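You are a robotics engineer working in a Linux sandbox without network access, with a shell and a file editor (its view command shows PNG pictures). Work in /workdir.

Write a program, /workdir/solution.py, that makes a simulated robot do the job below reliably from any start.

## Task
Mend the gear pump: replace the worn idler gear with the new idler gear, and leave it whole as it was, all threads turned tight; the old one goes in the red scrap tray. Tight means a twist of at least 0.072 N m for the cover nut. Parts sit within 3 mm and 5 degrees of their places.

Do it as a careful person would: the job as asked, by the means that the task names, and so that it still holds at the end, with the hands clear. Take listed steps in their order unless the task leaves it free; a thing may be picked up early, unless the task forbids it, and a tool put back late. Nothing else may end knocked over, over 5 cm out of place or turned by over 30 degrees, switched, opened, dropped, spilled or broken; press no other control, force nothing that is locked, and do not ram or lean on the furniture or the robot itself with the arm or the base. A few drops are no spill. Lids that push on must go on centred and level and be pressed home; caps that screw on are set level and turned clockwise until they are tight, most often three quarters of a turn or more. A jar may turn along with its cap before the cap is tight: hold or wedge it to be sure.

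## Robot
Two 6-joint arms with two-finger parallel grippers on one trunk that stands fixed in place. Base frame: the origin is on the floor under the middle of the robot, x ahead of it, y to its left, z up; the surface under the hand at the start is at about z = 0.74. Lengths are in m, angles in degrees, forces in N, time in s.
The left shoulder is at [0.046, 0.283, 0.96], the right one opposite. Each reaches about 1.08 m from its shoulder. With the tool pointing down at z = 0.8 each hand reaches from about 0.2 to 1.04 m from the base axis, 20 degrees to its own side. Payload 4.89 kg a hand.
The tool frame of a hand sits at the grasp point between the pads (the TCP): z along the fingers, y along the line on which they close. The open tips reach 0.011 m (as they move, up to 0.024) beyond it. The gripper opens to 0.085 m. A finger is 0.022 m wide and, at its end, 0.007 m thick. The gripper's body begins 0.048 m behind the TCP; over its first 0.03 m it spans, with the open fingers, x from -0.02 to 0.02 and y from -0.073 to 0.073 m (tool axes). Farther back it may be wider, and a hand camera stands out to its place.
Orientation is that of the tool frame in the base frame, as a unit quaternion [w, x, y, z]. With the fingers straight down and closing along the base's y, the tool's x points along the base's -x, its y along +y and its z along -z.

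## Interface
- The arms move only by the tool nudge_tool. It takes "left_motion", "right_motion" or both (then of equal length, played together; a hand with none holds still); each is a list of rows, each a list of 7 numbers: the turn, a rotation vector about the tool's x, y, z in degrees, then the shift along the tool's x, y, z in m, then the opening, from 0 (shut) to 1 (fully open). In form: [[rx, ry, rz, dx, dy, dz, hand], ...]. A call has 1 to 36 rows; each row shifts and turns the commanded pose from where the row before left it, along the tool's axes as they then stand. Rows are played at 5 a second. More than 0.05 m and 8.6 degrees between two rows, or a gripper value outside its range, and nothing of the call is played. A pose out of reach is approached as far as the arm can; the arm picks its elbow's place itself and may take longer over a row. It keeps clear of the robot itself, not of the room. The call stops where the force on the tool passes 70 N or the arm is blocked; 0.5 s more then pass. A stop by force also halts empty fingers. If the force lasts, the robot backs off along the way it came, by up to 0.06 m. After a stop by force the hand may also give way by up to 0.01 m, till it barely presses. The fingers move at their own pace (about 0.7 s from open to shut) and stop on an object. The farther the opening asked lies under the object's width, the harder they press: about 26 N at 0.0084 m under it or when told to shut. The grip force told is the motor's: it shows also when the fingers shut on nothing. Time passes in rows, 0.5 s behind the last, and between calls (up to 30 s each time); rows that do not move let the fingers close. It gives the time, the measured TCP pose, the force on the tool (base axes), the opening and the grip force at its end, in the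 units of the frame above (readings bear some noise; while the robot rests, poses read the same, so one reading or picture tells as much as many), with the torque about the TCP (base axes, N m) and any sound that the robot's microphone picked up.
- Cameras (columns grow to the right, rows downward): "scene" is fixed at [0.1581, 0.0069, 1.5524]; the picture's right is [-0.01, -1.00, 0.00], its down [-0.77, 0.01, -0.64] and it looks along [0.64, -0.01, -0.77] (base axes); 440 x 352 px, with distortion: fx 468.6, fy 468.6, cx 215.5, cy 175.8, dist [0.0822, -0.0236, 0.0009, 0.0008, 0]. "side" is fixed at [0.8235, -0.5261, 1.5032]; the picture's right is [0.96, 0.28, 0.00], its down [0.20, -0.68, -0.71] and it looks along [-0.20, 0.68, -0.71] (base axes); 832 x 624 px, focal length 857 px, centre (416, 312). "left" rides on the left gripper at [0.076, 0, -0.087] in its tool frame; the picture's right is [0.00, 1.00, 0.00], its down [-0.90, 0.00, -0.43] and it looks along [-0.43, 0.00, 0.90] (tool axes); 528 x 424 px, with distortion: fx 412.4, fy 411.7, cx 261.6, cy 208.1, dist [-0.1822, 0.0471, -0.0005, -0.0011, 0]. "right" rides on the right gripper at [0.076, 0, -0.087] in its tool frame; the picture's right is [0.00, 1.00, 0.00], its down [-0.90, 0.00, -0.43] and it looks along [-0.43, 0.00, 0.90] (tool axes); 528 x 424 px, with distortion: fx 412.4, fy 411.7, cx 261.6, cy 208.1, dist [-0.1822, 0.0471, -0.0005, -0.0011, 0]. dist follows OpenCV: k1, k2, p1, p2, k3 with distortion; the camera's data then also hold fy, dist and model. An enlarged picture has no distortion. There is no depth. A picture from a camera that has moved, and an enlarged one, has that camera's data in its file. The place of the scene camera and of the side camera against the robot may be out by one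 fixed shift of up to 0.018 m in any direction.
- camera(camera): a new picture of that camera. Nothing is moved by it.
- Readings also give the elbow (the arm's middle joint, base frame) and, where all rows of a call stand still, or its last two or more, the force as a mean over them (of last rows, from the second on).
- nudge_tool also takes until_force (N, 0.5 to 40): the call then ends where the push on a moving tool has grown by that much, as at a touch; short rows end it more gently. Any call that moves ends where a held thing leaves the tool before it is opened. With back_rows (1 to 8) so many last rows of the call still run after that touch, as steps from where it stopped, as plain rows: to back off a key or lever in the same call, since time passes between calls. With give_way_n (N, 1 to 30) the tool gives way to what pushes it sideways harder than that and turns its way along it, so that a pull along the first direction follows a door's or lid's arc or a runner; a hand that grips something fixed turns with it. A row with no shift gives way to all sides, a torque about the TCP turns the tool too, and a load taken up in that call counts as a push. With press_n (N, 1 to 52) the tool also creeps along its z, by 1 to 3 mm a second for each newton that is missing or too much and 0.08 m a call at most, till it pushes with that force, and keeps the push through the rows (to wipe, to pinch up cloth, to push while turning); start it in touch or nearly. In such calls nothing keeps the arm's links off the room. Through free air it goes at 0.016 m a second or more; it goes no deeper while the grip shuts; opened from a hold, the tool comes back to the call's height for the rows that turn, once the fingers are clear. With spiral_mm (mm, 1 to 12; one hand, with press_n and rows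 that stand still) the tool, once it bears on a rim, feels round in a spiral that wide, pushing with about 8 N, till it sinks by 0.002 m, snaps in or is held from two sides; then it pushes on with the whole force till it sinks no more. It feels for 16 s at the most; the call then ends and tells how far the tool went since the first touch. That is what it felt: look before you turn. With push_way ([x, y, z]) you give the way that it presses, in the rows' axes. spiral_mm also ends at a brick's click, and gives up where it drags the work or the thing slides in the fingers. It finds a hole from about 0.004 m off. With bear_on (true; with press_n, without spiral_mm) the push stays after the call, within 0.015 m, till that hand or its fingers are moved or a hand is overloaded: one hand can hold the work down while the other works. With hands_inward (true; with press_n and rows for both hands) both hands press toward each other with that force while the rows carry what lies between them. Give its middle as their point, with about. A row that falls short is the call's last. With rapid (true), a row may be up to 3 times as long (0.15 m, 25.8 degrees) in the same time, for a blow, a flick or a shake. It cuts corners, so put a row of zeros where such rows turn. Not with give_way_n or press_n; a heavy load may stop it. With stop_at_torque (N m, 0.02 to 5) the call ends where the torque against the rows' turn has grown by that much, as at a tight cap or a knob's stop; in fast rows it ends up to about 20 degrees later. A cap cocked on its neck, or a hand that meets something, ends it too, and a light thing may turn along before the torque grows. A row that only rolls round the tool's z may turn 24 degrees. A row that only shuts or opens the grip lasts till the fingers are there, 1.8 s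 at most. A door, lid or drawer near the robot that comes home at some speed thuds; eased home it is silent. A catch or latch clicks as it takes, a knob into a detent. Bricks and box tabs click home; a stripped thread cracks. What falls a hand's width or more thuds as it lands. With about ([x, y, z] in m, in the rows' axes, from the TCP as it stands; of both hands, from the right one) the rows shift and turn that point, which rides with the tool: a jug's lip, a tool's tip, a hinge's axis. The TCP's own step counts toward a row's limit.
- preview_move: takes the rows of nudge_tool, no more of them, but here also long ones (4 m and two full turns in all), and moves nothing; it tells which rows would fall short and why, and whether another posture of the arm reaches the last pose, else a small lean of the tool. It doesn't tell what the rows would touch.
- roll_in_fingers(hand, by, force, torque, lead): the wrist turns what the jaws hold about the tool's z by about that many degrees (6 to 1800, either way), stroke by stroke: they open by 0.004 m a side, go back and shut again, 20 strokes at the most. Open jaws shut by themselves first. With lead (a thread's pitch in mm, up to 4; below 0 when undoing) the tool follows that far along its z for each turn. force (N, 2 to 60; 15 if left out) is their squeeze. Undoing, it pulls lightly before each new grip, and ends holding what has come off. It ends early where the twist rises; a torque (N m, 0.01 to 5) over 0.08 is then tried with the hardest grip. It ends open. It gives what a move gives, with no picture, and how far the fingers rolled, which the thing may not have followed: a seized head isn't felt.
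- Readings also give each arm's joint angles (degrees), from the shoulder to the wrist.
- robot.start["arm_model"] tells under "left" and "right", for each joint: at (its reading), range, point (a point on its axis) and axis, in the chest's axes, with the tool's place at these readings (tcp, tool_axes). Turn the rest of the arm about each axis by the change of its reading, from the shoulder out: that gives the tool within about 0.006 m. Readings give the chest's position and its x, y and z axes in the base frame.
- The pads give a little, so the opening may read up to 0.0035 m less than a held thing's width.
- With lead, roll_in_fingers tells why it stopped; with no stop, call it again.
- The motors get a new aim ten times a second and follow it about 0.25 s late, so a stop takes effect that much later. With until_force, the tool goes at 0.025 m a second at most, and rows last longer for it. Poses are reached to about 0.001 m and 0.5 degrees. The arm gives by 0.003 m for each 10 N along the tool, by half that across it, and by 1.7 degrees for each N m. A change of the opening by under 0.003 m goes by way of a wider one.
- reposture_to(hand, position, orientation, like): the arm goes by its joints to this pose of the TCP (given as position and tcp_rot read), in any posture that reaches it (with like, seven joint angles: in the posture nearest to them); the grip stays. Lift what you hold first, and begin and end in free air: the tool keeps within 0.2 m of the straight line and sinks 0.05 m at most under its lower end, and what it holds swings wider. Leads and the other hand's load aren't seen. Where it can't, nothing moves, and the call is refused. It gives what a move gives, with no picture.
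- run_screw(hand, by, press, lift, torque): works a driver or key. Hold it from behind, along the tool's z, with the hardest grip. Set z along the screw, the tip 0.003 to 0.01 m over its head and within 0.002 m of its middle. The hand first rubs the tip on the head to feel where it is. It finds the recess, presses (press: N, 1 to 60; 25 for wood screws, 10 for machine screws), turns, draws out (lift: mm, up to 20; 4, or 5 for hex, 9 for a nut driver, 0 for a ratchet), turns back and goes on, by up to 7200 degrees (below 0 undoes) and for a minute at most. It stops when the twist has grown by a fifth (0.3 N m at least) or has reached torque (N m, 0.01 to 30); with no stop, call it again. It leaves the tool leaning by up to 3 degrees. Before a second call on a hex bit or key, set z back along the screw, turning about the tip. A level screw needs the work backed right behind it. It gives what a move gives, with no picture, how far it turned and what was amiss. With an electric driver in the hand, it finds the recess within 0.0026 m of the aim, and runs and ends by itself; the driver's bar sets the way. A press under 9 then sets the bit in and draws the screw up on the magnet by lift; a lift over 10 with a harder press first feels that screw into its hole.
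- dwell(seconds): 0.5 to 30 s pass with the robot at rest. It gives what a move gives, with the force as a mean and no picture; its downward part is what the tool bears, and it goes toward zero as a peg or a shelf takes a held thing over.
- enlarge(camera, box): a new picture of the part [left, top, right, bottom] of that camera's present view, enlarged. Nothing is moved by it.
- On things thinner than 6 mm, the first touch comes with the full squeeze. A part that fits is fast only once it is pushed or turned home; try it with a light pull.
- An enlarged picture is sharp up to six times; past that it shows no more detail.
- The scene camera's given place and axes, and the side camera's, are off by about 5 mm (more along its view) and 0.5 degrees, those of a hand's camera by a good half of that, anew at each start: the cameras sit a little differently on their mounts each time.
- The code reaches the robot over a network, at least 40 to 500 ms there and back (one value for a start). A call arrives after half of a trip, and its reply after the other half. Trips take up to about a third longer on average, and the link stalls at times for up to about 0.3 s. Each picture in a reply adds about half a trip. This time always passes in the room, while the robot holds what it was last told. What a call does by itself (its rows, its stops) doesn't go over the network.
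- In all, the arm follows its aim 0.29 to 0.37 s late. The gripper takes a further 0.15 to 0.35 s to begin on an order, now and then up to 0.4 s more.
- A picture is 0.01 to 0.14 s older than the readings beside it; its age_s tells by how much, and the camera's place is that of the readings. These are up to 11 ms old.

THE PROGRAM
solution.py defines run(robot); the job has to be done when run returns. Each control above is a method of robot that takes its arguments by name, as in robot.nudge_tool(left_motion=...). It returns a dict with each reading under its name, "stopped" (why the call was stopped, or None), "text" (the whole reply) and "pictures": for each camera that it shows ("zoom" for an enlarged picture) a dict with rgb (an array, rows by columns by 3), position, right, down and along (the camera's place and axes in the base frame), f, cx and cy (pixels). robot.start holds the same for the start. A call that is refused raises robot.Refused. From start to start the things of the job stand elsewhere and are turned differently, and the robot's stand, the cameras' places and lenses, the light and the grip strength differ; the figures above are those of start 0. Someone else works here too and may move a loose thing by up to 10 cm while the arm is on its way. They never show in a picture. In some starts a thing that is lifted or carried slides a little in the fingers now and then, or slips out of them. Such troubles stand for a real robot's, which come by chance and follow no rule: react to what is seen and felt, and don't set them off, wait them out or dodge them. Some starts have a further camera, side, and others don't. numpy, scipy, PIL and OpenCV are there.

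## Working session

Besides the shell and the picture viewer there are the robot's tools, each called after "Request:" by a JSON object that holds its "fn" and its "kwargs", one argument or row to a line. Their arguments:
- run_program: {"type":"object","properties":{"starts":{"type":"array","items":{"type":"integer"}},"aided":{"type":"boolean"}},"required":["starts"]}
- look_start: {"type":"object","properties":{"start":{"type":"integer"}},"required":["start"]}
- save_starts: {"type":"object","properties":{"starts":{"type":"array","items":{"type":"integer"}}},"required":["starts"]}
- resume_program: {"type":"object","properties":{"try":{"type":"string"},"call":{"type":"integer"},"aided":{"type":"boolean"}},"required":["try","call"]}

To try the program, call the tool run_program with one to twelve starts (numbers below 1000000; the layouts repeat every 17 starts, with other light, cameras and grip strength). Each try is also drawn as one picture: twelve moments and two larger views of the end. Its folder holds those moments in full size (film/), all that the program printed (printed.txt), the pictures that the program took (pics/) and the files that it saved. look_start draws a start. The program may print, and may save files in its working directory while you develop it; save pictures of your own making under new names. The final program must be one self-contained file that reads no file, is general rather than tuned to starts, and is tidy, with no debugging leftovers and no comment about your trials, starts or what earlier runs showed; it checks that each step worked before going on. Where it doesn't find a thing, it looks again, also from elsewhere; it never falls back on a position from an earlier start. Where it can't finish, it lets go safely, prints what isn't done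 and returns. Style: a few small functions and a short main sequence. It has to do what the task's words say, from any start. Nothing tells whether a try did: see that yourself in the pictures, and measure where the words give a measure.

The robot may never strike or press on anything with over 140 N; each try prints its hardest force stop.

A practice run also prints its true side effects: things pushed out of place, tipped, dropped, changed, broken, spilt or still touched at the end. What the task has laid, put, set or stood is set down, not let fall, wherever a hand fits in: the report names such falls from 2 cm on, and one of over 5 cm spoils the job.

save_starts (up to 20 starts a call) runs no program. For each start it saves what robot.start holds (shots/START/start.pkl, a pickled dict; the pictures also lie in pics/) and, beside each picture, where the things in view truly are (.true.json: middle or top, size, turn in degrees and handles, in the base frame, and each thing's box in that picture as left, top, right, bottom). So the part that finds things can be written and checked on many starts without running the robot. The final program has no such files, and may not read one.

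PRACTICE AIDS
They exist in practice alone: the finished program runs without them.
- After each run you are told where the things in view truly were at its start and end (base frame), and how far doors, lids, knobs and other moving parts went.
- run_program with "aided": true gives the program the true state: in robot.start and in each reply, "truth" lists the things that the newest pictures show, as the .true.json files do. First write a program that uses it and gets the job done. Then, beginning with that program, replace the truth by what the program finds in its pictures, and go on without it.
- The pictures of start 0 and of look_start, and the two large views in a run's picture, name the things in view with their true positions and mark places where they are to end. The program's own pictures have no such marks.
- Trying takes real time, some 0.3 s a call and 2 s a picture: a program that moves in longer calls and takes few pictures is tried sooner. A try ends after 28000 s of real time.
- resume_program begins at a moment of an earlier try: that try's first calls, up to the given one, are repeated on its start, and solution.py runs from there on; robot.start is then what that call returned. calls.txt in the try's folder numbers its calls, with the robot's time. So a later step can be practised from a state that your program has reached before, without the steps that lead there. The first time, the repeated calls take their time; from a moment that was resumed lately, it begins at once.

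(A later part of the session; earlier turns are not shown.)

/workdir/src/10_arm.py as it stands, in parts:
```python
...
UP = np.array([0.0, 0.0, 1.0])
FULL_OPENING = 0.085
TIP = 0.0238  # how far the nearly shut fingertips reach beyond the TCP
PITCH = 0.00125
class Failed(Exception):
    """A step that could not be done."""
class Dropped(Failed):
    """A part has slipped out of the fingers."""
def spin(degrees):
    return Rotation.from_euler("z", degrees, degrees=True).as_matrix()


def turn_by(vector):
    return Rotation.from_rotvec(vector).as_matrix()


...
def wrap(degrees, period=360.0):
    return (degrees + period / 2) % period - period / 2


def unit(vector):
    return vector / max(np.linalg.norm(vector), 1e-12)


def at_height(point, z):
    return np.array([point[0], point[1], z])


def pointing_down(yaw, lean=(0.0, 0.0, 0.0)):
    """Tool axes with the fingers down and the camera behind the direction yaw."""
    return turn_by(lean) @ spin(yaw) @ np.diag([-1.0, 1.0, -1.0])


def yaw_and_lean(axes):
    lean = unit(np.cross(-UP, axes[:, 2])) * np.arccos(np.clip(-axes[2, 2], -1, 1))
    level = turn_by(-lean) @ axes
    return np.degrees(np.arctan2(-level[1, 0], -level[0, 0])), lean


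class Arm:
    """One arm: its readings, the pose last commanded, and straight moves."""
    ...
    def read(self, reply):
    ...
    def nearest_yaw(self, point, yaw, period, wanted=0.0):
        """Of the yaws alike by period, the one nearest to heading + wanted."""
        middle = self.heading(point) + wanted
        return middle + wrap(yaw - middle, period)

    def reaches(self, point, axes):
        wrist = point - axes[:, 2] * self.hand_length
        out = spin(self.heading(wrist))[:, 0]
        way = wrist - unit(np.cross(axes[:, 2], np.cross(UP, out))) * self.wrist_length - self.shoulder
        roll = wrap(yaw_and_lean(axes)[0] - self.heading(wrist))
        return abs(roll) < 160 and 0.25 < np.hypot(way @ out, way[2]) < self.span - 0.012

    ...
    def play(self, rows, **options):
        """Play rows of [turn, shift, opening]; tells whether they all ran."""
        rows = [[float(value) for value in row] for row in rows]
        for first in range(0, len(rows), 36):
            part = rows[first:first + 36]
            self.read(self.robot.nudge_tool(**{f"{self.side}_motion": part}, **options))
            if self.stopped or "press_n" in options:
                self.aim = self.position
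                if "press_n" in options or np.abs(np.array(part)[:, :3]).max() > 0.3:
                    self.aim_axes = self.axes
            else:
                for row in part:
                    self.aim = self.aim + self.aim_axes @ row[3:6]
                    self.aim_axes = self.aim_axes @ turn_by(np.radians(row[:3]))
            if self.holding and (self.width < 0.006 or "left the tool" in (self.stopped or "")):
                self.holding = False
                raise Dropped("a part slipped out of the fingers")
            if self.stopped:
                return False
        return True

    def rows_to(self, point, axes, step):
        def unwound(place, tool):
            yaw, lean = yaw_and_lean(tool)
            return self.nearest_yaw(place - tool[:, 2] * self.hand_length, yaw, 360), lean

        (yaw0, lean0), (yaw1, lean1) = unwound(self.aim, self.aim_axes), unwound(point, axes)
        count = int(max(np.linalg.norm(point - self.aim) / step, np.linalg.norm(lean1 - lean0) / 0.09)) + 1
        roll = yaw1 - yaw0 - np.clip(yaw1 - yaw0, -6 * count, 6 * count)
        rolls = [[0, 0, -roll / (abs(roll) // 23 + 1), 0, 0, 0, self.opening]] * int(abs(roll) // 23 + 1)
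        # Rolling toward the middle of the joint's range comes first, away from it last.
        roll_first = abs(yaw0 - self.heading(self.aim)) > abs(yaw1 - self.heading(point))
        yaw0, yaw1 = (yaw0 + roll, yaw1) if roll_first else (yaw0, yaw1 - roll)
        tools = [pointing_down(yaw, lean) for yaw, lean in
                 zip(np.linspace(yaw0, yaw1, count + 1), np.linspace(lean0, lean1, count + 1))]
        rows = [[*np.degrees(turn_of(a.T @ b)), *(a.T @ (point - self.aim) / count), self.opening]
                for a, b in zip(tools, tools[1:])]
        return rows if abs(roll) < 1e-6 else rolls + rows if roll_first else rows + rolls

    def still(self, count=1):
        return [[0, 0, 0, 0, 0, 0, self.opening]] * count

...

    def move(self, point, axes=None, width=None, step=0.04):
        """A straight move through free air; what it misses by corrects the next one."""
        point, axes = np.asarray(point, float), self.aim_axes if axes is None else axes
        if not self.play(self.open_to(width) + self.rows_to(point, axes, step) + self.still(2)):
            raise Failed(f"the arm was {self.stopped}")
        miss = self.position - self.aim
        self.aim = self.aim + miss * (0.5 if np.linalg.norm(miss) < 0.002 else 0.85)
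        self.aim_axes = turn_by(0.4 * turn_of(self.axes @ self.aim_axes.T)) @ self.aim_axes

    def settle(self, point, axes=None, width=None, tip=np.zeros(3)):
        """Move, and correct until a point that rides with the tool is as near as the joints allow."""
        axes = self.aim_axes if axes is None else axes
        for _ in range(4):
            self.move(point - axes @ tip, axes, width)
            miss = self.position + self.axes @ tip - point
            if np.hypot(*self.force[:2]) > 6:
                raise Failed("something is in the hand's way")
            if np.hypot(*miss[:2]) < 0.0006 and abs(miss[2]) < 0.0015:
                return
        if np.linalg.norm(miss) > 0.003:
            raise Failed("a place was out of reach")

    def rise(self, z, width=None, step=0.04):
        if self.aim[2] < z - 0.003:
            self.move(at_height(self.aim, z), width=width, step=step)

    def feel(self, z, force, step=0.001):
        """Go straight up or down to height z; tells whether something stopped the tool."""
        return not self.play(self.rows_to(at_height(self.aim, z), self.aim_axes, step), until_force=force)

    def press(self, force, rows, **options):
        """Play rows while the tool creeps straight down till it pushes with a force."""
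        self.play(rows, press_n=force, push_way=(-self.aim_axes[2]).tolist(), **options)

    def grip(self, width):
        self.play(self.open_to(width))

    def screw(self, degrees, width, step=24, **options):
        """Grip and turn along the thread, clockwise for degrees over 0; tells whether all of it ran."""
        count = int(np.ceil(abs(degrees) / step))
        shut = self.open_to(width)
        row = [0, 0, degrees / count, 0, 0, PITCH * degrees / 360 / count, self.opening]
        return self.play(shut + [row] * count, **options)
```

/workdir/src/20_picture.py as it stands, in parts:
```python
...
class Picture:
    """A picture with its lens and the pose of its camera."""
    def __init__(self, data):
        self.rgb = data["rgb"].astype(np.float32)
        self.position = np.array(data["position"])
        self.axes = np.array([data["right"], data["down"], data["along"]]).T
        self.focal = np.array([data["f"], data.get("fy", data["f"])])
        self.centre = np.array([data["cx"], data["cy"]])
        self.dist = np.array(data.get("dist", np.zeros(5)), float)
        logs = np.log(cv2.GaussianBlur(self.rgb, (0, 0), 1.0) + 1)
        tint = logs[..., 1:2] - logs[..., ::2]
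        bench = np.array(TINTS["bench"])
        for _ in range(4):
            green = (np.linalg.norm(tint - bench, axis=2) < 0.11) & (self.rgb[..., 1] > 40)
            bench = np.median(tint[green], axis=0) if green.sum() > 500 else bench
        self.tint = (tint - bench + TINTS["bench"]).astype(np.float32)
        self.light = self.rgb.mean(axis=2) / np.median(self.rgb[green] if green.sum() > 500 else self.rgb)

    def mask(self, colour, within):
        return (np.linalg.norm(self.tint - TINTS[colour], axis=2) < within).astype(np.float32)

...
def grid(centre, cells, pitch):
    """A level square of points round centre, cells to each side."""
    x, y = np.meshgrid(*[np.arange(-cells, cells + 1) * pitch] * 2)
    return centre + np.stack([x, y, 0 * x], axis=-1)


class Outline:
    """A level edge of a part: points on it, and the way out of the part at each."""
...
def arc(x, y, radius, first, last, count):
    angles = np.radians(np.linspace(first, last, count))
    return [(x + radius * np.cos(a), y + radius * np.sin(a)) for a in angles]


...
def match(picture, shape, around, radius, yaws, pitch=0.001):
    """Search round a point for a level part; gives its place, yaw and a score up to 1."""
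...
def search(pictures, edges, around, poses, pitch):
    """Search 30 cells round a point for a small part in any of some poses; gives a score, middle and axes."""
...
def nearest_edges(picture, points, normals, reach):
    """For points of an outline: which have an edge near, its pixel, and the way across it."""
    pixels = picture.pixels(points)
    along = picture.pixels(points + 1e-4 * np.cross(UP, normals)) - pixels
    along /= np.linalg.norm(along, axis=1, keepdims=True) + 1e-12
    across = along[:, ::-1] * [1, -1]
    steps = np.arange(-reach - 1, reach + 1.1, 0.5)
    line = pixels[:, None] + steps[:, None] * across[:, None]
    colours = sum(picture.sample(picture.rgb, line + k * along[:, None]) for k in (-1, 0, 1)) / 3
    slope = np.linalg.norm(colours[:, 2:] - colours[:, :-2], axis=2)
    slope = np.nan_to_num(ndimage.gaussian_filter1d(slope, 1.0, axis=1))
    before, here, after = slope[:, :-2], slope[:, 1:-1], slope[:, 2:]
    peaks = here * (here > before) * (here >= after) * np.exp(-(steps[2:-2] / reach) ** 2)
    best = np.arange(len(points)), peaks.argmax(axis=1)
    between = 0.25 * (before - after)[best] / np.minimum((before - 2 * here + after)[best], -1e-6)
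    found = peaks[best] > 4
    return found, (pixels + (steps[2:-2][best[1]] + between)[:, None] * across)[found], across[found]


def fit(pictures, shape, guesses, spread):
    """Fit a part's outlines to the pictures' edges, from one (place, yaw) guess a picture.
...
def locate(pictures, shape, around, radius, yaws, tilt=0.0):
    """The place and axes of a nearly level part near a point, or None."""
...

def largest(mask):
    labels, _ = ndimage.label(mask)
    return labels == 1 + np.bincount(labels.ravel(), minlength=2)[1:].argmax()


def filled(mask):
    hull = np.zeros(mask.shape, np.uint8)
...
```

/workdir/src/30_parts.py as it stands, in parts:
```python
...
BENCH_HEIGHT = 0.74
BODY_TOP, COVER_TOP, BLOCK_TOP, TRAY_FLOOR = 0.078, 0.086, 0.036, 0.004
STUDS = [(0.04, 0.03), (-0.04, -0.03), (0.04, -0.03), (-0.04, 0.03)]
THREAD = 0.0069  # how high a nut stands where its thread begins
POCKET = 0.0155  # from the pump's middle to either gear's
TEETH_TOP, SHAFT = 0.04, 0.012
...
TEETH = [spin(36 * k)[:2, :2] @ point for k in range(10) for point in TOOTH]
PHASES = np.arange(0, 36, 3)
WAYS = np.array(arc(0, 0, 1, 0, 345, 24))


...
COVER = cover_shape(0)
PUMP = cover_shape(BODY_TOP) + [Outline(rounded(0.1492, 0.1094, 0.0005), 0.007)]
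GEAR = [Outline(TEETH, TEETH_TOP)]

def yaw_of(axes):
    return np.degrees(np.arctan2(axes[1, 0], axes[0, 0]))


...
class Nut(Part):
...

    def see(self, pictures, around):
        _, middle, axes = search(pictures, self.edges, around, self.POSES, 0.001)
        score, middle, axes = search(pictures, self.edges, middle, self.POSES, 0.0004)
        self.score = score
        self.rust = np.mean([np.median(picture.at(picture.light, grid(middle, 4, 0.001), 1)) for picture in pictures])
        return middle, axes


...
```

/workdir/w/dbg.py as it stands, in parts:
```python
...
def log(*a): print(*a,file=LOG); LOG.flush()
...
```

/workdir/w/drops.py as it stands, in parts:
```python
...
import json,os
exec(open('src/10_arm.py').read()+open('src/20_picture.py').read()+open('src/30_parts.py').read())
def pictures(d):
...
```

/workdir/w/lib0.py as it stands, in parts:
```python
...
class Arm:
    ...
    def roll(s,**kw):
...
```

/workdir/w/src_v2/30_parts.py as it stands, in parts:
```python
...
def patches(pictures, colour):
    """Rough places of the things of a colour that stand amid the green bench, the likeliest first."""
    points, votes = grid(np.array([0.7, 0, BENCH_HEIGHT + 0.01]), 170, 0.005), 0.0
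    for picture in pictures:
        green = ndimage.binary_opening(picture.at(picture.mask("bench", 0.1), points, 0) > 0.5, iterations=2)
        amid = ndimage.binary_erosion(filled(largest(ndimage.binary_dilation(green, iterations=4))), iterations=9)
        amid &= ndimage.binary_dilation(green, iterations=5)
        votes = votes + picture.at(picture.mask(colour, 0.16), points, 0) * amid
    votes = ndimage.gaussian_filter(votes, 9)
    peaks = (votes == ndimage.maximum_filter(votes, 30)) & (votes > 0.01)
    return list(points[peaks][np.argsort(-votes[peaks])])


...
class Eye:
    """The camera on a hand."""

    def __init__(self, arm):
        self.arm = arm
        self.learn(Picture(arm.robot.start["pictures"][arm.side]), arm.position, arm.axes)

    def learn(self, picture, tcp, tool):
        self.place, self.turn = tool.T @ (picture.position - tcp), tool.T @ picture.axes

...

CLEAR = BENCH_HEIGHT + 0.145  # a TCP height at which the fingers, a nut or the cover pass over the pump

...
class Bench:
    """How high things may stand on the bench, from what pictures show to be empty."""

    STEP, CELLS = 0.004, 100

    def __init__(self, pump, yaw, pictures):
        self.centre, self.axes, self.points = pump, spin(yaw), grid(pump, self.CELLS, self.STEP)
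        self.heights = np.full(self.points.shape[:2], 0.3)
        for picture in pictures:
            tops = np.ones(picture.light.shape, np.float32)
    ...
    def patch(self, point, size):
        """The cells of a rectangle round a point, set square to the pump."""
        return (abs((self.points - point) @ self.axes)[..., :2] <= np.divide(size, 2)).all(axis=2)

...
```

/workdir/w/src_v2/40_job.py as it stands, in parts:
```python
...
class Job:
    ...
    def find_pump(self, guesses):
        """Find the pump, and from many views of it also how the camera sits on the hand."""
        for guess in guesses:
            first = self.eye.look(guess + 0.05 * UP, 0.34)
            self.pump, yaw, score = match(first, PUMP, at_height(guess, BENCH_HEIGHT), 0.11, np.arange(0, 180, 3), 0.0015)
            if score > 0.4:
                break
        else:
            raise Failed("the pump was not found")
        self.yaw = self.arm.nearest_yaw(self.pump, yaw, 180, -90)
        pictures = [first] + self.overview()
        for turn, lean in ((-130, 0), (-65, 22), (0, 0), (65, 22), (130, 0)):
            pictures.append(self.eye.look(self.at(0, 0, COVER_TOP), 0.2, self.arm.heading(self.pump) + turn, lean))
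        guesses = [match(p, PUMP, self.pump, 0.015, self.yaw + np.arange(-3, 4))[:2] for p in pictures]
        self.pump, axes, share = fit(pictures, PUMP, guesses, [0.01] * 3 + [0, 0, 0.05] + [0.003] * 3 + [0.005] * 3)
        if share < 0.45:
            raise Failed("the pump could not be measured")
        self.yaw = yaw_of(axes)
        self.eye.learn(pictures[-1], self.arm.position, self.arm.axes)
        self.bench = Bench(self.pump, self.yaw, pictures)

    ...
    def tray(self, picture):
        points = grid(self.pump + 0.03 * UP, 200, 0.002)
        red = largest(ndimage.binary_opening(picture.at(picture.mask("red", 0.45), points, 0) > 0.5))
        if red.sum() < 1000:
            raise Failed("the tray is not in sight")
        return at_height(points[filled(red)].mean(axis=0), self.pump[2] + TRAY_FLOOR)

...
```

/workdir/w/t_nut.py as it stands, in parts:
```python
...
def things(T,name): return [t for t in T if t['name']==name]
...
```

```bash
cd /workdir && grep -h '= took' runs/016_*/log.txt | awk '{print $(NF-1)}' | sort -n | uniq -c | tr '\n' ' '; python3 - <<'E'
s=open('src/10_arm.py').read()
old=s[s.index('    def feel('):s.index('    def press(')]
new='''    def feel(self, z, force, slow=np.inf):
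        """Go straight up or down to height z, the last stretch slowly; tells whether something stopped the tool."""
        rows, way = [], z - self.aim[2]
        last = np.clip(way, -slow, slow)
        for stretch, step in ((way - last, 0.004), (last, 0.0015)):
            count = int(np.ceil(abs(stretch) / step))
            rows += [[0, 0, 0, *(self.aim_axes[2] * stretch / count), self.opening] for _ in range(count)]
        return not self.play(rows, until_force=force)

'''
s=s.replace(old,new)
s=s.replace('''    def rise(self, z, width=None, step=0.04):
        if self.aim[2] < z - 0.003:
            self.move(at_height(self.aim, z), width=width, step=step)''','''    def rise(self, z):
        if self.aim[2] < z - 0.003:
            self.move(at_height(self.aim, z))''')
s=s.replace('def rows_to(self, point, axes, step):','def rows_to(self, point, axes):').replace('np.linalg.norm(point - self.aim) / step,','np.linalg.norm(point - self.aim) / 0.04,')
s=s.replace('def move(self, point, axes=None, width=None, step=0.04):','def move(self, point, axes=None, width=None):').replace('self.rows_to(point, axes, step) + self.still(2)','self.rows_to(point, axes) + self.still(2)')
s=s.replace('''    def settle(self, point, axes=None, width=None, tip=np.zeros(3)):''','''    def settle(self, point, axes, tip=np.zeros(3)):''').replace('''        axes = self.aim_axes if axes is None else axes
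        for _ in range(4):
            self.move(point - axes @ tip, axes, width)''','''        for _ in range(4):
            self.move(point - axes @ tip, axes)''')
s=s.replace('''            self.read(self.robot.nudge_tool(**{f"{self.side}_motion": part}, **options))
''','''            try:
                self.read(self.robot.nudge_tool(**{f"{self.side}_motion": part}, **options))
            except self.robot.Refused as refusal:
                raise Failed(f"a move was refused: {refusal}")
''')
s=s.replace('''        point, axes = np.asarray(point, float), self.aim_axes if axes is None else axes
''','''        axes = self.aim_axes if axes is None else axes
''')
s=s.replace('Dropped("a part slipped out of the fingers")','Dropped("it slipped out of the fingers")')
open('src/10_arm.py','w').write(s)

s=open('src/30_parts.py').read()
head=s[:s.index('def yaw_of(')]
open('src/30_parts.py','w').write(head+'''def yaw_of(way):
    return np.degrees(np.arctan2(way[1], way[0]))


def upright(axes):
    return axes[2, 2] > np.cos(np.radians(14))


def rust(picture, point):
    """The share of rust round a point."""
    return picture.at(picture.mask("rust", 0.25), grid(point, 12, 0.001), 0).mean()


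class Part:
    """A loose part, with its middle and axes as last seen or left.

    At home its foot stands in the pump, turned by its phase, and the hand that holds it there by its yaw.
    It is gripped by its width, the fingertips a gap above its ledge, and goes a depth into its home,
    turned to and fro by its play. It looks the same when turned by its period.
    """

    gap, leans, ends = 0.001, np.arange(0, 0.55, 0.1), (1,)

    def __init__(self, name, home, phase, yaw):
        self.name, self.yaw, self.known, self.failures, self.tried = name, yaw, True, 0, []
        self.belongs(home, phase)

    def belongs(self, home, phase):
        self.home, self.phase = home, phase
        self.middle, self.axes = home + self.half * UP, spin(phase)

    @property
    def foot(self):
        return self.middle - self.half * self.axes[:, 2]

    def cross_grips(self):
        """Where the part may be gripped when it lies or leans: a point below the grip, and the width."""
        return [(self.middle - self.radius * UP, 2 * self.radius)]


class Nut(Part):
    half, radius, size, width, ledge, depth, period, play = 0.01, 0.007, (0.032, 0.032), 0.013, 0, 0.005, 60, 6
    gap, leans = 0.0025, (0,)
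    SKIN = np.array([(*point, z - 0.01) for radius, z, sides in
                     [(0.0087, 0.0008, 24), (0.0076, 0.017, 6), (0.0042, 0.0186, 12), (0.002, 0.0199, 6)]
                     for point in arc(0, 0, radius, 0, 360, sides + 1)])
    POSES = [spin(phase) for phase in range(0, 60, 4)]
    POSES += [spin(heading) @ turn_by([0, 1.69, 0]) @ spin(phase) for heading in range(0, 360, 12) for phase in (0, 30)]

    def edges(self, toward):
        """The nut's outline as seen from a direction: points on it, and the way along it."""
        plane = np.linalg.svd(toward[None])[2][1:]
        corners = self.SKIN[cv2.convexHull((self.SKIN @ plane.T).astype(np.float32), returnPoints=False)[:, 0]]
        steps = (np.roll(corners, -1, axis=0) - corners) / 8
        return np.vstack([corners + (k + 0.5) * steps for k in range(8)]), np.vstack([steps] * 8)

    def see(self, pictures, around):
        _, middle, _ = search(pictures, self.edges, around, self.POSES, 0.001)
        score, middle, axes = search(pictures, self.edges, middle, self.POSES, 0.0004)
        light = np.mean([picture.at(picture.light, grid(middle, 4, 0.001), 1) for picture in pictures])
        return (middle, axes) if score > 0.58 and light < 0.8 else None


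class Cover(Part):
    half, radius, size, width, ledge, depth, period, play = 0.004, 0.04, (0.1, 0.08), 0.023, 0.008, 0.02, 180, 1

    def see(self, pictures, around):
        for level in (0, 0.01, 0.02):
            found = locate(pictures, COVER, around + (level - self.half) * UP, 0.045, np.arange(0, 180, 3), 0.1)
            if found and upright(found[1]):
                return found[0] + self.half * found[1][:, 2], found[1]
        return None


class Gear(Part):
    half, radius, size, width, ledge, depth, period, play = 0.026, 0.018, (0.06, 0.06), SHAFT, TEETH_TOP, 0.04, 36, 9
    ends, rusty = (1, -1), False
    RIMS = [Outline(TEETH, z, 0.002) for z in (-0.014, 0.014)]
    RIMS += [Outline(arc(0, 0, SHAFT / 2, 0, 340, 18), z, 0.002) for z in (-0.026, 0.026)]
    POSES = [spin(heading) @ turn_by([0, np.radians(tilt), 0]) @ spin(phase) for tilt in range(0, 91, 15)
             for heading in np.linspace(0, 360, 1 + int(24 * np.sin(np.radians(tilt))), endpoint=False)
             for phase in (0, 12, 24)]
    NUDGES = [turn_by(np.radians([x, y, 0])) @ spin(phase) for x in range(-12, 13, 4) for y in range(-12, 13, 4)
              for phase in range(-18, 18, 6)]

    def cross_grips(self):
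        ends = [self.middle + end * 0.027 * self.axes[:, 2] for end in self.ends]
        return super().cross_grips() + [(end - 0.01 * UP, SHAFT) for end in ends if end[2] > self.middle[2] - 0.006]

    def edges(self, toward):
        """The gear's edges that are seen from a direction: points on them, and the way along them."""
        side = unit(np.cross(UP, toward))[:2] * SHAFT / 2
        rails = [(x, y, z) for x, y in arc(0, 0, 0.0184, 0, 324, 10) for z in np.arange(-0.013, 0.014, 0.002)]
        rails += [(*(way * side), end * z) for way in (-1, 1) for end in (-1, 1) for z in np.arange(0.015, 0.026, 0.002)]
        points = np.vstack([rails] + [rim.points for rim in self.RIMS])
        along = np.vstack([[UP] * len(rails)] + [np.cross(UP, rim.normals) for rim in self.RIMS])
        x, y, z = (points + np.arange(0.003, 0.05, 0.003)[:, None, None] * toward).T
        radius, angle = np.hypot(x, y), np.radians(wrap(np.degrees(np.arctan2(y, x)), 36))
        teeth = (abs(z) < 0.014) & ((radius < 0.011) | (radius < 0.018) & (radius * abs(angle) < 0.002))
        seen = ~(teeth | (abs(z) < 0.026) & (radius < 0.0055)).any(axis=1)
        return points[seen], along[seen]

    def standing(self, pictures, around):
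        found = locate(pictures, GEAR, around - self.half * UP, 0.02, PHASES)
        return found and (found[0] + self.half * UP, found[1])

    def see(self, pictures, around):
        found = self.standing(pictures, around)
        if not found:
            _, middle, axes = search(pictures, self.edges, around - 0.008 * UP, self.POSES, 0.001)
            score, middle, axes = search(pictures, self.edges, middle, [axes @ nudge for nudge in self.NUDGES], 0.001)
            if score < 0.35:
                return None
            axes = axes if axes[2, 2] > 0 else axes @ np.diag([1, -1, -1])
            found = upright(axes) and self.standing(pictures, middle) or (middle, axes)
        rusty = np.mean([rust(picture, found[0] + 0.012 * UP) for picture in pictures]) > 0.25
        return found if rusty == self.rusty else None
''')
E
cat > src/40_scene.py <<'E'


CLEAR = BENCH_HEIGHT + 0.145  # a TCP height at which the fingers pass over the pump
SWING = 150  # the wrist turns a nut this far to either side of its middle


class Eye:
    """The camera on a hand."""

    def __init__(self, arm):
        self.arm = arm
        self.learn(Picture(arm.robot.start["pictures"][arm.side]))

    def learn(self, picture):
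        """Note how the camera sits on the hand, from a picture taken where the hand is now."""
        tool = self.arm.axes
        self.place, self.turn = tool.T @ (picture.position - self.arm.position), tool.T @ picture.axes

    def shoot(self):
        arm = self.arm
        picture = Picture(arm.robot.camera(camera=arm.side)["pictures"][arm.side])
        picture.position, picture.axes = arm.position + arm.axes @ self.place, arm.axes @ self.turn
        return picture

    def look(self, point, distance=0.2, turn=0.0, lean=0):
        """A picture with the point in its middle, the hand above all the parts and turned from its heading."""
        arm = self.arm
        for lean in range(lean, 45, 5):
            axes = pointing_down(arm.heading(point) + turn, arm.lean(point, lean))
            along = axes @ self.turn[:, 2]
            place = point - axes @ self.place - along * distance
            place += along * max(CLEAR - place[2], 0) / along[2]
            if arm.reaches(place, axes):
                break
        arm.rise(CLEAR)
        arm.move(place, axes, FULL_OPENING)
        return self.shoot()


def hand_points(width):
    """Points on the outside of the hand, its camera and the wrist, in the tool's axes."""
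    half = width / 2
    rings = [(0.011, half + 0.007, TIP), (0.011, half + 0.014, 0.005), (0.014, half + 0.022, -0.018),
             (0.02, half / 2 + 0.048, -0.038), (0.02, 0.073, -0.05), (0.02, 0.04, -0.048), (0.04, 0.04, -0.08),
             (0.045, 0.045, -0.15), (0.05, 0.05, -0.22)]
    points = [(a * x, b * y, z) for x, y, z in rings for a in (-1, 0, 1) for b in (-1, 1)]
    points += [(x, y, z) for x, z in [(0.055, -0.09), (0.075, -0.083), (0.097, -0.075), (0.115, -0.11), (-0.07, -0.12)]
               for y in (-0.022, 0, 0.022)]
    return np.array(points)


class Bench:
    """How high things may stand on the bench, from what pictures show to be empty."""

    STEP, CELLS = 0.004, 110

    def __init__(self, pump, yaw, pictures):
        self.centre, self.axes, self.points = pump, spin(yaw), grid(pump, self.CELLS, self.STEP)
        self.heights = np.full(self.points.shape[:2], 0.3)
        for picture in pictures:
            tops = np.ones(picture.light.shape, np.float32)
            for colour, within, top in (("wood", 0.16, BLOCK_TOP), ("red", 0.45, 0.03), ("bench", 0.11, 0)):
                tops[picture.mask(colour, within) > 0] = top
            tops = ndimage.median_filter(tops, 5)
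            for height in np.arange(0, 0.2, 0.006):
                empty = picture.at(tops, self.points + height * UP, 1) <= height + 1e-4
                self.heights[empty] = np.minimum(self.heights[empty], height)
        self.top = filled(largest(ndimage.binary_opening(self.heights == 0, iterations=2)))
        self.inland = ndimage.distance_transform_edt(self.top) * self.STEP
        self.heights[((self.points - pump) @ self.axes[:, 1] < 0) & (self.inland < 0.01)] = 0
        self.mark(pump - 0.009 * self.axes[:, 1], (0.156, 0.098), 0.012)
        self.mark(pump, (0.104, 0.092), COVER_TOP + 0.02)

    def patch(self, point, size):
        """The cells of a rectangle round a point, set square to the pump."""
        return (abs((self.points - point) @ self.axes)[..., :2] <= np.divide(size, 2)).all(axis=2)

    def mark(self, point, size, height):
        self.heights[self.patch(point, size)] = height

    def free_spots(self, size, near):
        """Free places for a part of this size, first those near a point, with room, and far from the edge."""
        free = ndimage.distance_transform_edt((self.heights == 0) & self.top) * self.STEP
        middle = slice(self.CELLS - 17, self.CELLS + 18)
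        room = ndimage.minimum_filter(free, footprint=self.patch(self.centre, size)[middle, middle])
        cost = np.linalg.norm((self.points - near)[..., :2], axis=2)
        cost -= 1.5 * np.minimum(self.inland, 0.13) + 3 * np.minimum(room, 0.03)
        return self.points[room > 0.006][np.argsort(cost[room > 0.006])][::3]

    def clashes(self, place, axes, width):
        """With how many points the hand, coming straight down to this pose, gets too near to things."""
        points = place + hand_points(width) @ axes.T - self.centre
        around = points[:, None, :2] + 0.008 * WAYS
        column, row = np.clip(np.round(around / self.STEP).astype(int) + self.CELLS, 0, 2 * self.CELLS).T
        heights = self.heights[row, column]
        return ((heights > 0) & (heights + 0.004 > points[:, 2])).any(axis=0).sum()


def patches(pictures, colour):
    """Rough places of the things of a colour that stand amid the green bench, the likeliest first."""
    points, votes = grid(np.array([0.7, 0, BENCH_HEIGHT + 0.01]), 170, 0.005), 0.0
    for picture in pictures:
        green = ndimage.binary_opening(picture.at(picture.mask("bench", 0.1), points, 0) > 0.5, iterations=2)
        amid = ndimage.binary_erosion(filled(largest(ndimage.binary_dilation(green, iterations=4))), iterations=9)
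        amid &= ndimage.binary_dilation(green, iterations=5)
        votes = votes + picture.at(picture.mask(colour, 0.16), points, 0) * amid
    return peaks(points, ndimage.gaussian_filter(votes, 9), 0.01, 30)


def find_pump(robot):
    """Gives the camera of the arm nearer to the work, its picture of the pump, and the pump's rough place and yaw."""
    eyes = [Eye(Arm(robot, side)) for side in ("left", "right")]
    pictures = [Picture(data) for data in robot.start["pictures"].values()]
    for ahead in (0.55, 0.75, None):
        for guess in patches(pictures, "blue")[:3]:
            work = [guess] + patches(pictures, "wood")[:1]
            eye, idle = sorted(eyes, key=lambda eye: max(np.linalg.norm(p - eye.arm.shoulder) for p in work))
            idle.arm.move(at_height(idle.arm.shoulder + [0.36, 0, 0], BENCH_HEIGHT + 0.41), pointing_down(0))
            picture = eye.look(guess + 0.05 * UP, 0.34)
            place, yaw, score = match(picture, PUMP, at_height(guess, BENCH_HEIGHT), 0.11, np.arange(0, 180, 3), 0.0015)
            if score > 0.4:
                return eye, picture, place, eye.arm.nearest_yaw(place, yaw, 180, -90)
        if ahead:
            pictures = [eye.look(at_height(eye.arm.shoulder + [ahead, 0, 0], BENCH_HEIGHT), 0.55) for eye in eyes]
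    raise Failed("the pump was not found")


class Scene:
    """The pump, the tray and the parts, as the working hand's camera finds them."""

    def __init__(self, robot):
        self.eye, picture, self.pump, self.yaw = find_pump(robot)
        self.first = self.survey()
        self.measure([picture] + self.first)
        self.bench = Bench(self.pump, self.yaw, [picture] + self.first)
        self.see_tray(self.first[:2])
        arm = self.eye.arm
        along = arm.nearest_yaw(self.pump, self.yaw, 180)
        seats = [self.at(*stud, COVER_TOP) for stud in STUDS]
        self.nuts = [Nut(f"nut {k + 1}", seat, self.yaw + 90, arm.heading(seat) + SWING) for k, seat in enumerate(seats)]
        self.cover = Cover("the cover", self.at(0, 0, BODY_TOP), self.yaw, along)
        self.drive, self.worn, self.new = (Gear(f"the {name} gear", self.pump, self.yaw, along)
                                           for name in ("drive", "worn", "new"))
        self.worn.rusty = True

    def at(self, x, y, z):
        return self.pump + spin(self.yaw) @ [x, y, z]

    def survey(self):
        """Two wide pictures of the bench, and five of the pump from all round."""
        places = [self.at(x, -0.025, 0) for x in (-0.1, 0.17)]
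        return ([self.eye.look(place, 0.42, self.yaw + 90 - self.eye.arm.heading(place)) for place in places]
                + [self.eye.look(self.at(0, 0, COVER_TOP), 0.2, turn, lean)
                   for turn, lean in ((-130, 0), (-65, 22), (0, 0), (65, 22), (130, 0))])

    def measure(self, pictures):
        """Fit the pump's place, and with it how the camera sits on the hand."""
        guesses = [match(picture, PUMP, self.pump, 0.015, self.yaw + np.arange(-3, 4))[:2] for picture in pictures]
        self.pump, axes, share = fit(pictures, PUMP, guesses, [0.01] * 3 + [0, 0, 0.05] + [0.003] * 3 + [0.005] * 3)
        if share < 0.4:
            raise Failed("the pump could not be measured")
        self.yaw = yaw_of(axes[:, 0])
        self.eye.learn(pictures[-1])

    def tell_gears_apart(self):
        """Look into the open pump: the rusty gear is the worn one, and the new one is to mesh with the other."""
        picture = self.eye.look(self.at(0, 0, BODY_TOP), 0.2, (0, 90, -90)[self.worn.failures % 3])
        drive, idler = sorted((self.at(x, 0, BODY_TOP - TEETH_TOP) for x in (-POCKET, POCKET)),
                              key=lambda foot: rust(picture, foot + TEETH_TOP * UP))
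        if rust(picture, idler + TEETH_TOP * UP) < 0.15:
            raise Failed("no rusty gear is seen in the pump")
        phase = match(picture, GEAR, drive, 0.003, np.arange(36))[1]
        self.drive.belongs(drive, phase)
        self.worn.belongs(idler, self.yaw)
        self.new.belongs(idler, 2 * self.yaw + 18 - phase)
        in_block = self.pump + (BLOCK_TOP - SHAFT) * UP
        foot = max((match(wide, GEAR, in_block, 0.35, PHASES[::2]) for wide in self.first[:2]), key=lambda m: m[2])[0]
        self.new.middle, self.new.known = foot + self.new.half * UP, False

    def floor(self, points):
        """What a thing comes to rest on below these points: the pump's top or the bench."""
        over_pump = (abs((points - self.pump) @ spin(self.yaw))[..., :2] < (0.052, 0.042)).all(axis=-1)
        return points + (self.pump[2] + BODY_TOP * over_pump - points[..., 2])[..., None] * UP

    def changes(self, part):
        """Survey the bench again; gives the places where something of the part's size has turned up."""
        points, votes, views = self.floor(grid(self.pump, 250, 0.002)), 0, 0
        for now, then in zip(self.survey(), self.first):
            colours = [p.at(np.dstack([p.tint, np.log(p.light + 0.1)]), points + 0.01 * UP) for p in (now, then)]
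            change = np.linalg.norm(colours[0] - colours[1], axis=2)
            plain = now.at(now.mask("bench", 0.08) + now.mask("red", 0.4) + now.mask("blue", 0.2), points + 0.01 * UP, 1)
            votes, views = votes + (change > 0.2) * (plain < 0.5), views + np.isfinite(change)
        votes, size = votes / np.maximum(views, 1), part.radius / 0.002
        blobs = ndimage.gaussian_filter(votes, 0.7 * size) - ndimage.gaussian_filter(votes, 1.8 * size)
        blobs *= np.exp(-np.linalg.norm((points - part.middle)[..., :2], axis=2) / 0.4)
        return peaks(points + part.half * UP, blobs, 0.06, int(4 * size))

    def is_other(self, part, middle):
        """Whether another part of the same kind is known to be at this place."""
        return any(type(other) is type(part) and other is not part and np.linalg.norm(middle - other.middle) < 0.01
                   for other in self.nuts + [self.drive, self.worn, self.new])

    def examine(self, part, around):
        """Look at a place from up to three sides; tells whether the part is there, and notes how it stands."""
        pictures = []
        for turn in (-60, 60, 150) if part.failures % 2 == 0 else (-130, 0, 110):
            pictures.append(self.eye.look(around, 0.2, turn))
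            for earlier in pictures[:-1]:
                found = part.see([earlier, pictures[-1]], around)
                if found and not self.is_other(part, found[0]):
                    part.middle, part.axes = found
                    return True
        return False

    def find(self, part):
        """Look for a part where it was last, then wherever the bench has changed, then at its home."""
        if not part.known and not self.examine(part, part.middle):
            places = [place for place in self.changes(part) if not self.is_other(part, place)]
            if not any(self.examine(part, place) for place in places[:3] + [part.home + part.half * UP] + places[3:8]):
                raise Failed("it was not found")
        part.known = False

    def see_tray(self, pictures):
        """Note the middle of the tray's floor; gives points all over the tray's mouth."""
        points = grid(self.pump + 0.03 * UP, 250, 0.002)
        red = sum(picture.at(picture.mask("red", 0.45), points, 0) for picture in pictures) > 0.5
        red = largest(ndimage.binary_opening(red))
        if red.sum() < 700:
            raise Failed("the tray is not in sight")
        self.tray = at_height(points[filled(red)].mean(axis=0), self.pump[2] + TRAY_FLOOR)
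        return points[filled(red)]

    def scrapped(self):
        """Look at the tray, wherever it stands now; tells whether the rusty gear is in it."""
        try:
            self.see_tray([self.eye.look(self.tray, 0.4)])
        except Failed:
            self.see_tray(self.survey())
        picture = self.eye.look(self.tray, 0.28)
        rusty = ndimage.minimum_filter(picture.mask("rust", 0.25), 5)
        return picture.at(rusty, self.see_tray([picture]), 0).sum() > 40
E
python3 - <<'E'
s=open('/workdir/src/20_picture.py').read()
s=s.replace('''def largest(mask):''','''def peaks(points, votes, least, apart):
    """The points at which the votes peak, the highest first."""
    peak = (votes == ndimage.maximum_filter(votes, apart)) & (votes > least)
    return list(points[peak][np.argsort(-votes[peak])])


def largest(mask):''')
s=s.replace('''    peaks = here * (here > before) * (here >= after) * np.exp(-(steps[2:-2] / reach) ** 2)
    best = np.arange(len(points)), peaks.argmax(axis=1)''','''    crests = here * (here > before) * (here >= after) * np.exp(-(steps[2:-2] / reach) ** 2)
    best = np.arange(len(points)), crests.argmax(axis=1)''').replace('found = peaks[best] > 4','found = crests[best] > 4')
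open('/workdir/src/20_picture.py','w').write(s)
s=open('/workdir/src/30_parts.py').read()
s=s.replace('WAYS = np.array(arc(0, 0, 1, 0, 345, 24))\n','')
open('/workdir/src/30_parts.py','w').write(s)
s=open('/workdir/src/40_scene.py').read()
s=s.replace('0.008 * WAYS','arc(0, 0, 0.008, 0, 315, 8)')
open('/workdir/src/40_scene.py','w').write(s)
E
rm src/40_job.py
cat > src/50_hand.py <<'E'


OVER = 0.116  # how high above the bench a part is carried
BOSS_GAP = 0.0085  # fingertips that turn a nut stay this far above the cover, clear of its boss
NUT_OPENING = 0.022


def tcp_on(ledge, axes):
    """Where the TCP is when the fingertips stand on a point."""
    return ledge + 0.011 * abs(axes[2, 0]) * UP - TIP * axes[:, 2]


class Hand:
    """Takes parts, carries them, sets them down and turns them."""

    def __init__(self, scene):
        self.scene, self.arm, self.bench = scene, scene.eye.arm, scene.bench
        self.held, self.grasp = np.zeros(3), np.eye(3)  # the part's middle in the tool, and the tool's axes in the part

    def hindrance(self, part, ledge, axes, width):
        """What speaks against a grip; 0 if the hand reaches it, has room there and has not failed with it."""
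        tcp = tcp_on(ledge, axes)
        if not self.arm.reaches(at_height(tcp, CLEAR + 0.035), axes):
            return 1000
        tried = sum(np.linalg.norm(ledge - place) < 0.008 and abs(axes[:, 1] @ way) > 0.96 for place, way in part.tried)
        return self.bench.clashes(tcp + part.gap * UP, axes, width + 0.009) + 30 * tried

    def grips(self, part):
        """The ways to grip a part as it stands or lies: a ledge, the tool's axes and a width."""
        if upright(part.axes):
            return [(part.foot + part.ledge * part.axes[:, 2], part.axes @ pointing_down(turn, -lean * spin(turn)[:, 1]),
                     part.width) for turn in range(0, 360, part.period) for lean in part.leans]
        return [(ledge, pointing_down(yaw_of(part.axes[:, 2]) + turn), width)
                for ledge, width in part.cross_grips() for turn in (0, 180)]

    def swings(self, part, middle, axis):
        """The leaning grips, and the tool's axes after them, that stand up a part which lies on the bench."""
        for end in part.ends:
            way = end * spin(yaw_of(axis))[:, 0]
            ledge, lean = at_height(middle - way * part.radius / 3, self.scene.pump[2]), np.cross(way, UP) * np.pi / 4
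            for yaw in yaw_of(way) + np.array([0, 180]):
                before, after = pointing_down(yaw, -lean), pointing_down(yaw, lean)
                if not any(self.hindrance(part, ledge, axes, 2 * part.radius) for axes in (before, after)):
                    yield ledge, before, after

    def hold(self, part, axes, width, squeeze=0.0):
        self.arm.grip(squeeze)
        if abs(self.arm.width - width) > 0.0035:
            raise Failed("the fingers did not shut on it")
        self.held, self.grasp = (part.middle - self.arm.position) @ self.arm.axes * [1, 0, 1], part.axes.T @ axes
        self.arm.holding = True

    def take(self, part, ledge, axes, width):
        """Come down round a part, feel for the ledge beside it and grip it from just above that."""
        arm, tcp = self.arm, tcp_on(ledge, axes)
        above = tcp + max(0.034, width + 0.012) * UP
        part.tried.append((ledge, axes[:, 1]))
        arm.rise(CLEAR)
        arm.move(at_height(tcp, max(CLEAR, above[2])), axes, width + 0.009)
        arm.settle(above, axes)
        early = arm.position[2] - tcp[2] if arm.feel(tcp[2] - 0.005, 3, 0.013) else 0
        if early > max(0.007, 0.4 * width):
            raise Failed("the fingers did not come down round it")
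        arm.move(tcp + (early + part.gap) * UP, axes)
        part.middle = part.middle + np.clip(early, -0.003, 0.003) * UP
        self.hold(part, axes, width)
        part.tried.pop()

    def lift(self, part):
        """Grip a part that has been found, and lift it free of what it sits in or on."""
        def cost(grip):
            yaw, lean = yaw_and_lean(grip[1])
            return self.hindrance(part, *grip) + abs(wrap(yaw - part.yaw)) / 100 + 10 * np.linalg.norm(lean)

        for seat in (nut.home for nut in self.scene.nuts):
            if isinstance(part, Nut) and upright(part.axes) and np.linalg.norm((part.middle - seat)[:2]) < 0.005:
                return self.unscrew(part, seat)
        if part.foot[2] < self.scene.pump[2] + 0.003:
            self.bench.mark(part.middle, np.add(part.size, 0.004), 0)
        self.take(part, *min(self.grips(part), key=cost))
        if self.arm.feel(self.arm.aim[2] + part.depth + 0.004, 16, 0):
            raise Failed("it sticks")

    def fetch(self, part):
        """Find a part and lift it upright; one that lies is stood up first, where there is room for that."""
        for _ in range(5):
            self.scene.find(part)
            if upright(part.axes):
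                return self.lift(part)
            flat = abs(part.axes[2, 2]) < 0.25 and part.middle[2] < self.scene.pump[2] + part.radius + 0.004
            swing = next(self.swings(part, part.middle, part.axes[:, 2]), None) if flat else None
            if swing:
                self.stand_up(part, *swing)
            else:
                self.lift(part)
                self.park(part)
        raise Failed("it does not stay upright")

    def stand_up(self, part, ledge, before, after):
        self.take(part, ledge, before, 2 * part.radius)
        self.arm.rise(self.arm.aim[2] + 0.035)
        self.lower(at_height(part.middle, ledge[2] + part.half), after, 0.015)
        self.let_go(part)

    def carry(self, part, middle, axes):
        """Bring the held part to above a place, passing over the pump."""
        tcp = middle - axes @ self.held
        tcp[2] += self.scene.pump[2] + OVER + part.half - middle[2]
        self.arm.rise(tcp[2])
        self.arm.move(tcp, axes)

    def above(self, middle):
        """How far the held part is above a place."""
        return (self.arm.position + self.arm.axes @ self.held - middle)[2]

    def lower(self, middle, axes, start, slow=0.02):
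        """Lower the held part, by feel from a start above a place, till it bears; gives how high that was."""
        self.arm.settle(middle + start * UP, axes, self.held)
        if not self.arm.feel(self.arm.aim[2] - start - 0.01, 6, slow):
            raise Failed("it found nothing to bear on")
        return self.above(middle)

    def let_go(self, part):
        arm = self.arm
        if arm.holding:
            part.middle, part.axes = arm.position + arm.axes @ self.held, arm.axes @ self.grasp.T
        arm.holding = False
        arm.grip(min(arm.width + 0.011, FULL_OPENING))

    def set_down(self, part, spot, axes):
        """Lower the held part onto a spot and let go; tells whether nothing was in the way."""
        middle = spot + (part.half if upright(part.axes) else part.radius + 0.3 * part.half * abs(part.axes[2, 2])) * UP
        if self.lower(middle, axes, 0.045) > 0.011:
            return False
        self.let_go(part)
        return True

    def free_spot(self, part):
        """A free place for the held part and the tool's axes there, with room to take it again."""
        stance = spin(self.scene.yaw) if upright(part.axes) else part.axes
        tools = sorted((spin(turn) @ stance @ self.grasp for turn in range(0, 360, part.period)),
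                       key=lambda axes: abs(wrap(yaw_and_lean(axes)[0] - part.yaw)))
        for spot in self.bench.free_spots(part.size, self.arm.position):
            for axes in tools:
                ledge = spot + part.half * UP - axes @ self.held + (TIP + part.gap) * axes[:, 2]
                roomy = upright(part.axes) or any(self.swings(part, spot, (axes @ self.grasp.T)[:, 2]))
                if roomy and not self.hindrance(part, ledge, axes, self.arm.width + 0.01):
                    return spot, axes
        raise Failed("there is no free place for it")

    def park(self, part):
        """Set the held part down on the bench."""
        for _ in range(3):
            spot, axes = self.free_spot(part)
            self.carry(part, spot, axes)
            clear = self.set_down(part, spot, axes)
            if clear and not upright(part.axes):
                return
            self.bench.mark(spot, part.size, max(2 * part.half, 0.02))
            if clear:
                return
        raise Failed("it could not be set down")

    def insert(self, part, foot, phase):
        """Lower the held part to its place in the pump, and ease it in where it catches."""
        arm, middle, turn = self.arm, foot + part.half * UP, yaw_and_lean(self.grasp)[0]
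        axes = spin(part.yaw + wrap(phase + turn - part.yaw, part.period) - turn) @ self.grasp
        self.carry(part, middle, axes)
        self.lower(middle, axes, part.depth + 0.01, np.inf)
        twists = [axes[2] * way * part.play / 3 for way in ([1] * 3 + [-1] * 6 + [1] * 3) * 2]
        wiggle = [[*twist, *(self.held - turn_by(np.radians(twist)) @ self.held), arm.opening] for twist in twists]
        for force, rows, options in ((5, wiggle, {"give_way_n": 2}), (8, arm.still(10), {"spiral_mm": 3}),
                                     (5, wiggle, {"give_way_n": 2})):
            if self.above(middle) > min(part.depth / 2, 0.007):
                arm.press(force, rows, **options)
        if self.above(middle) > 0.009:
            raise Failed("it does not go in")

    def regrip(self, nut, seat, yaw, rise, squeeze):
        """Open, turn the hand to a yaw and grip a nut that stands a rise above its seat."""
        self.arm.holding = False
        nut.middle, nut.axes = seat + (rise + nut.half) * UP, spin(yaw)
        self.arm.move(seat + (TIP + max(BOSS_GAP, rise + nut.gap)) * UP, pointing_down(yaw), NUT_OPENING)
        self.hold(nut, pointing_down(yaw), nut.width, squeeze)

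    def unscrew(self, nut, seat):
        """Turn a nut off its stud, stroke by stroke, till a light pull lifts it."""
        arm, rise = self.arm, max(nut.foot[2] - seat[2], 0)
        first, last = arm.heading(seat) - SWING, arm.heading(seat) + SWING
        yaw = first + 20 + wrap(yaw_of(nut.axes[:, 0]) - first - 20, 60)
        arm.rise(CLEAR)
        arm.move(at_height(seat, CLEAR), pointing_down(yaw), NUT_OPENING)
        while rise < 2 * THREAD:
            self.regrip(nut, seat, yaw, min(rise, THREAD), 0)
            arm.screw(yaw - last, 0)
            rise, yaw = rise + PITCH * (last - yaw) / 360, first
            if rise > THREAD - 0.0015 and not arm.feel(arm.aim[2] + 0.01, 8):
                return
        raise Failed("it did not come off")

    def free(self, part):
        """After a mishap: set a held part down unless it is fast, and open the fingers."""
        if self.arm.holding and not self.arm.feel(self.arm.aim[2] + 0.012, 10):
            self.park(part)
        else:
            self.let_go(part)
E
cat > src/60_job.py <<'E'


LIGHT_GRIP = 0.007  # the opening asked for while a nut is run down
SEATED, TIGHT = 0.11, 0.17  # twists in N m, as the wrist reads them


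def take_off(hand, part):
    hand.fetch(part)
    hand.park(part)


def identify(hand, _):
    hand.scene.tell_gears_apart()


def scrap(hand, gear):
    """Set the worn gear down in the middle of the tray, which is looked at again on the way."""
    scene = hand.scene
    if (gear.failures == 0 or gear.failures > 4) and scene.scrapped():
        return
    scene.find(gear)
    hand.lift(gear)
    axes = hand.arm.aim_axes
    for _ in range(3):
        aim = scene.tray
        hand.carry(gear, aim, axes)
        scene.see_tray([scene.eye.shoot()])
        if np.linalg.norm(scene.tray - aim) < 0.02:
            break
    if not hand.set_down(gear, scene.tray, axes) or not scene.scrapped():
        raise Failed("it is not in the tray")


def put_in(hand, part):
    """Set the gear or the cover in its place, and feel with the fingertips that it is home."""
    arm = hand.arm
    hand.fetch(part)
    hand.insert(part, part.home, part.phase)
    hand.let_go(part)
    home = tcp_on(part.home + part.ledge * UP, arm.axes)[2]
    arm.feel(home - 0.005, 6)
    if arm.position[2] > home + 0.004:
        raise Failed("it is not home")


def screw_on(hand, nut):
    """Start a nut on its stud, run it down till it seats, and tighten it."""
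    arm = hand.arm
    hand.fetch(nut)
    hand.insert(nut, nut.home + THREAD * UP, nut.yaw)
    arm.move(arm.aim - 0.0015 * UP, pointing_down(nut.yaw), LIGHT_GRIP)
    rise = THREAD
    while arm.screw(2 * SWING, LIGHT_GRIP, 24 if rise > 0.002 else 8.5, stop_at_torque=SEATED):
        if rise == THREAD and not arm.feel(arm.aim[2] + 0.006, 6):
            raise Failed("it did not take the thread")
        rise -= PITCH * 2 * SWING / 360
        if rise < -0.003:
            raise Failed("it does not get tight")
        hand.regrip(nut, nut.home, nut.yaw, rise, LIGHT_GRIP)
    if rise > 0.002:
        raise Failed("it binds before it is down")
    tighten(hand, nut)


def tighten(hand, nut):
    """Turn on in small steps with the hardest grip, till the twist is there or the flats force the fingers apart."""
    arm = hand.arm
    hand.regrip(nut, nut.home, arm.nearest_yaw(nut.home, yaw_and_lean(arm.axes)[0], 60), 0, 0)
    before, twist = arm.width, 0
    for _ in range(30):
        arm.screw(2, 0)
        if (twist + arm.twist) / 2 > TIGHT or arm.width > before + 0.0014:
            return hand.let_go(nut)
        twist = arm.twist
    raise Failed("it does not get tight")


def insist(hand, step, part):
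    """Do a step; where it goes wrong, free the hand, find the part again and start the step anew."""
    for part.failures in range(8):
        try:
            if part.failures:
                hand.free(part)
            return step(hand, part)
        except Failed as trouble:
            print(f"{step.__name__}, {part.name}: {trouble}")
            if isinstance(trouble, Dropped):
                part.middle = hand.scene.floor(hand.arm.position) + part.half * UP
    raise Failed(f"{part.name} failed again and again")


def withdraw(hand, part):
    """Leave nothing in the hand, and take it up and away from the work."""
    for step in (hand.free, hand.let_go, lambda _: hand.arm.rise(CLEAR + 0.1)):
        try:
            step(part)
        except Failed as trouble:
            print(f"withdrawing: {trouble}")


def run(robot):
    try:
        scene = Scene(robot)
    except Failed as trouble:
        return print(f"Nothing is done: {trouble}.")
    hand = Hand(scene)
    steps = [(take_off, part) for part in scene.nuts + [scene.cover]]
    steps += [(identify, scene.worn), (scrap, scene.worn), (put_in, scene.new), (put_in, scene.cover)]
    steps += [(screw_on, nut) for nut in scene.nuts[::-1]] + [(scrap, scene.worn)]
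    try:
        while steps:
            insist(hand, *steps[0])
            steps.pop(0)
        print("The pump is mended.")
    except Failed as trouble:
        print(f"Stopped: {trouble}. Not done:", "; ".join(f"{step.__name__}, {part.name}" for step, part in steps))
    withdraw(hand, steps[0][1] if steps else scene.worn)
E
cat src/*.py > w/all.py && python3 -c "exec(open('w/all.py').read())" && wc w/all.py; python3 -m pyflakes w/all.py 2>&1 | head
```

```text
      1 -0.9       1 -0.7       1 -0.6       1 -0.5       1 -0.4       2 -0.3       5 -0.2       6 -0.1       1 -0.0       1 0.0       7 0.1      10 0.2       5 0.3       8 0.4      11 0.5       7 0.6       3 0.7       6 0.8       1 0.9  1126  6855 55036 w/all.py
python3.13: No module named pyflakes
```

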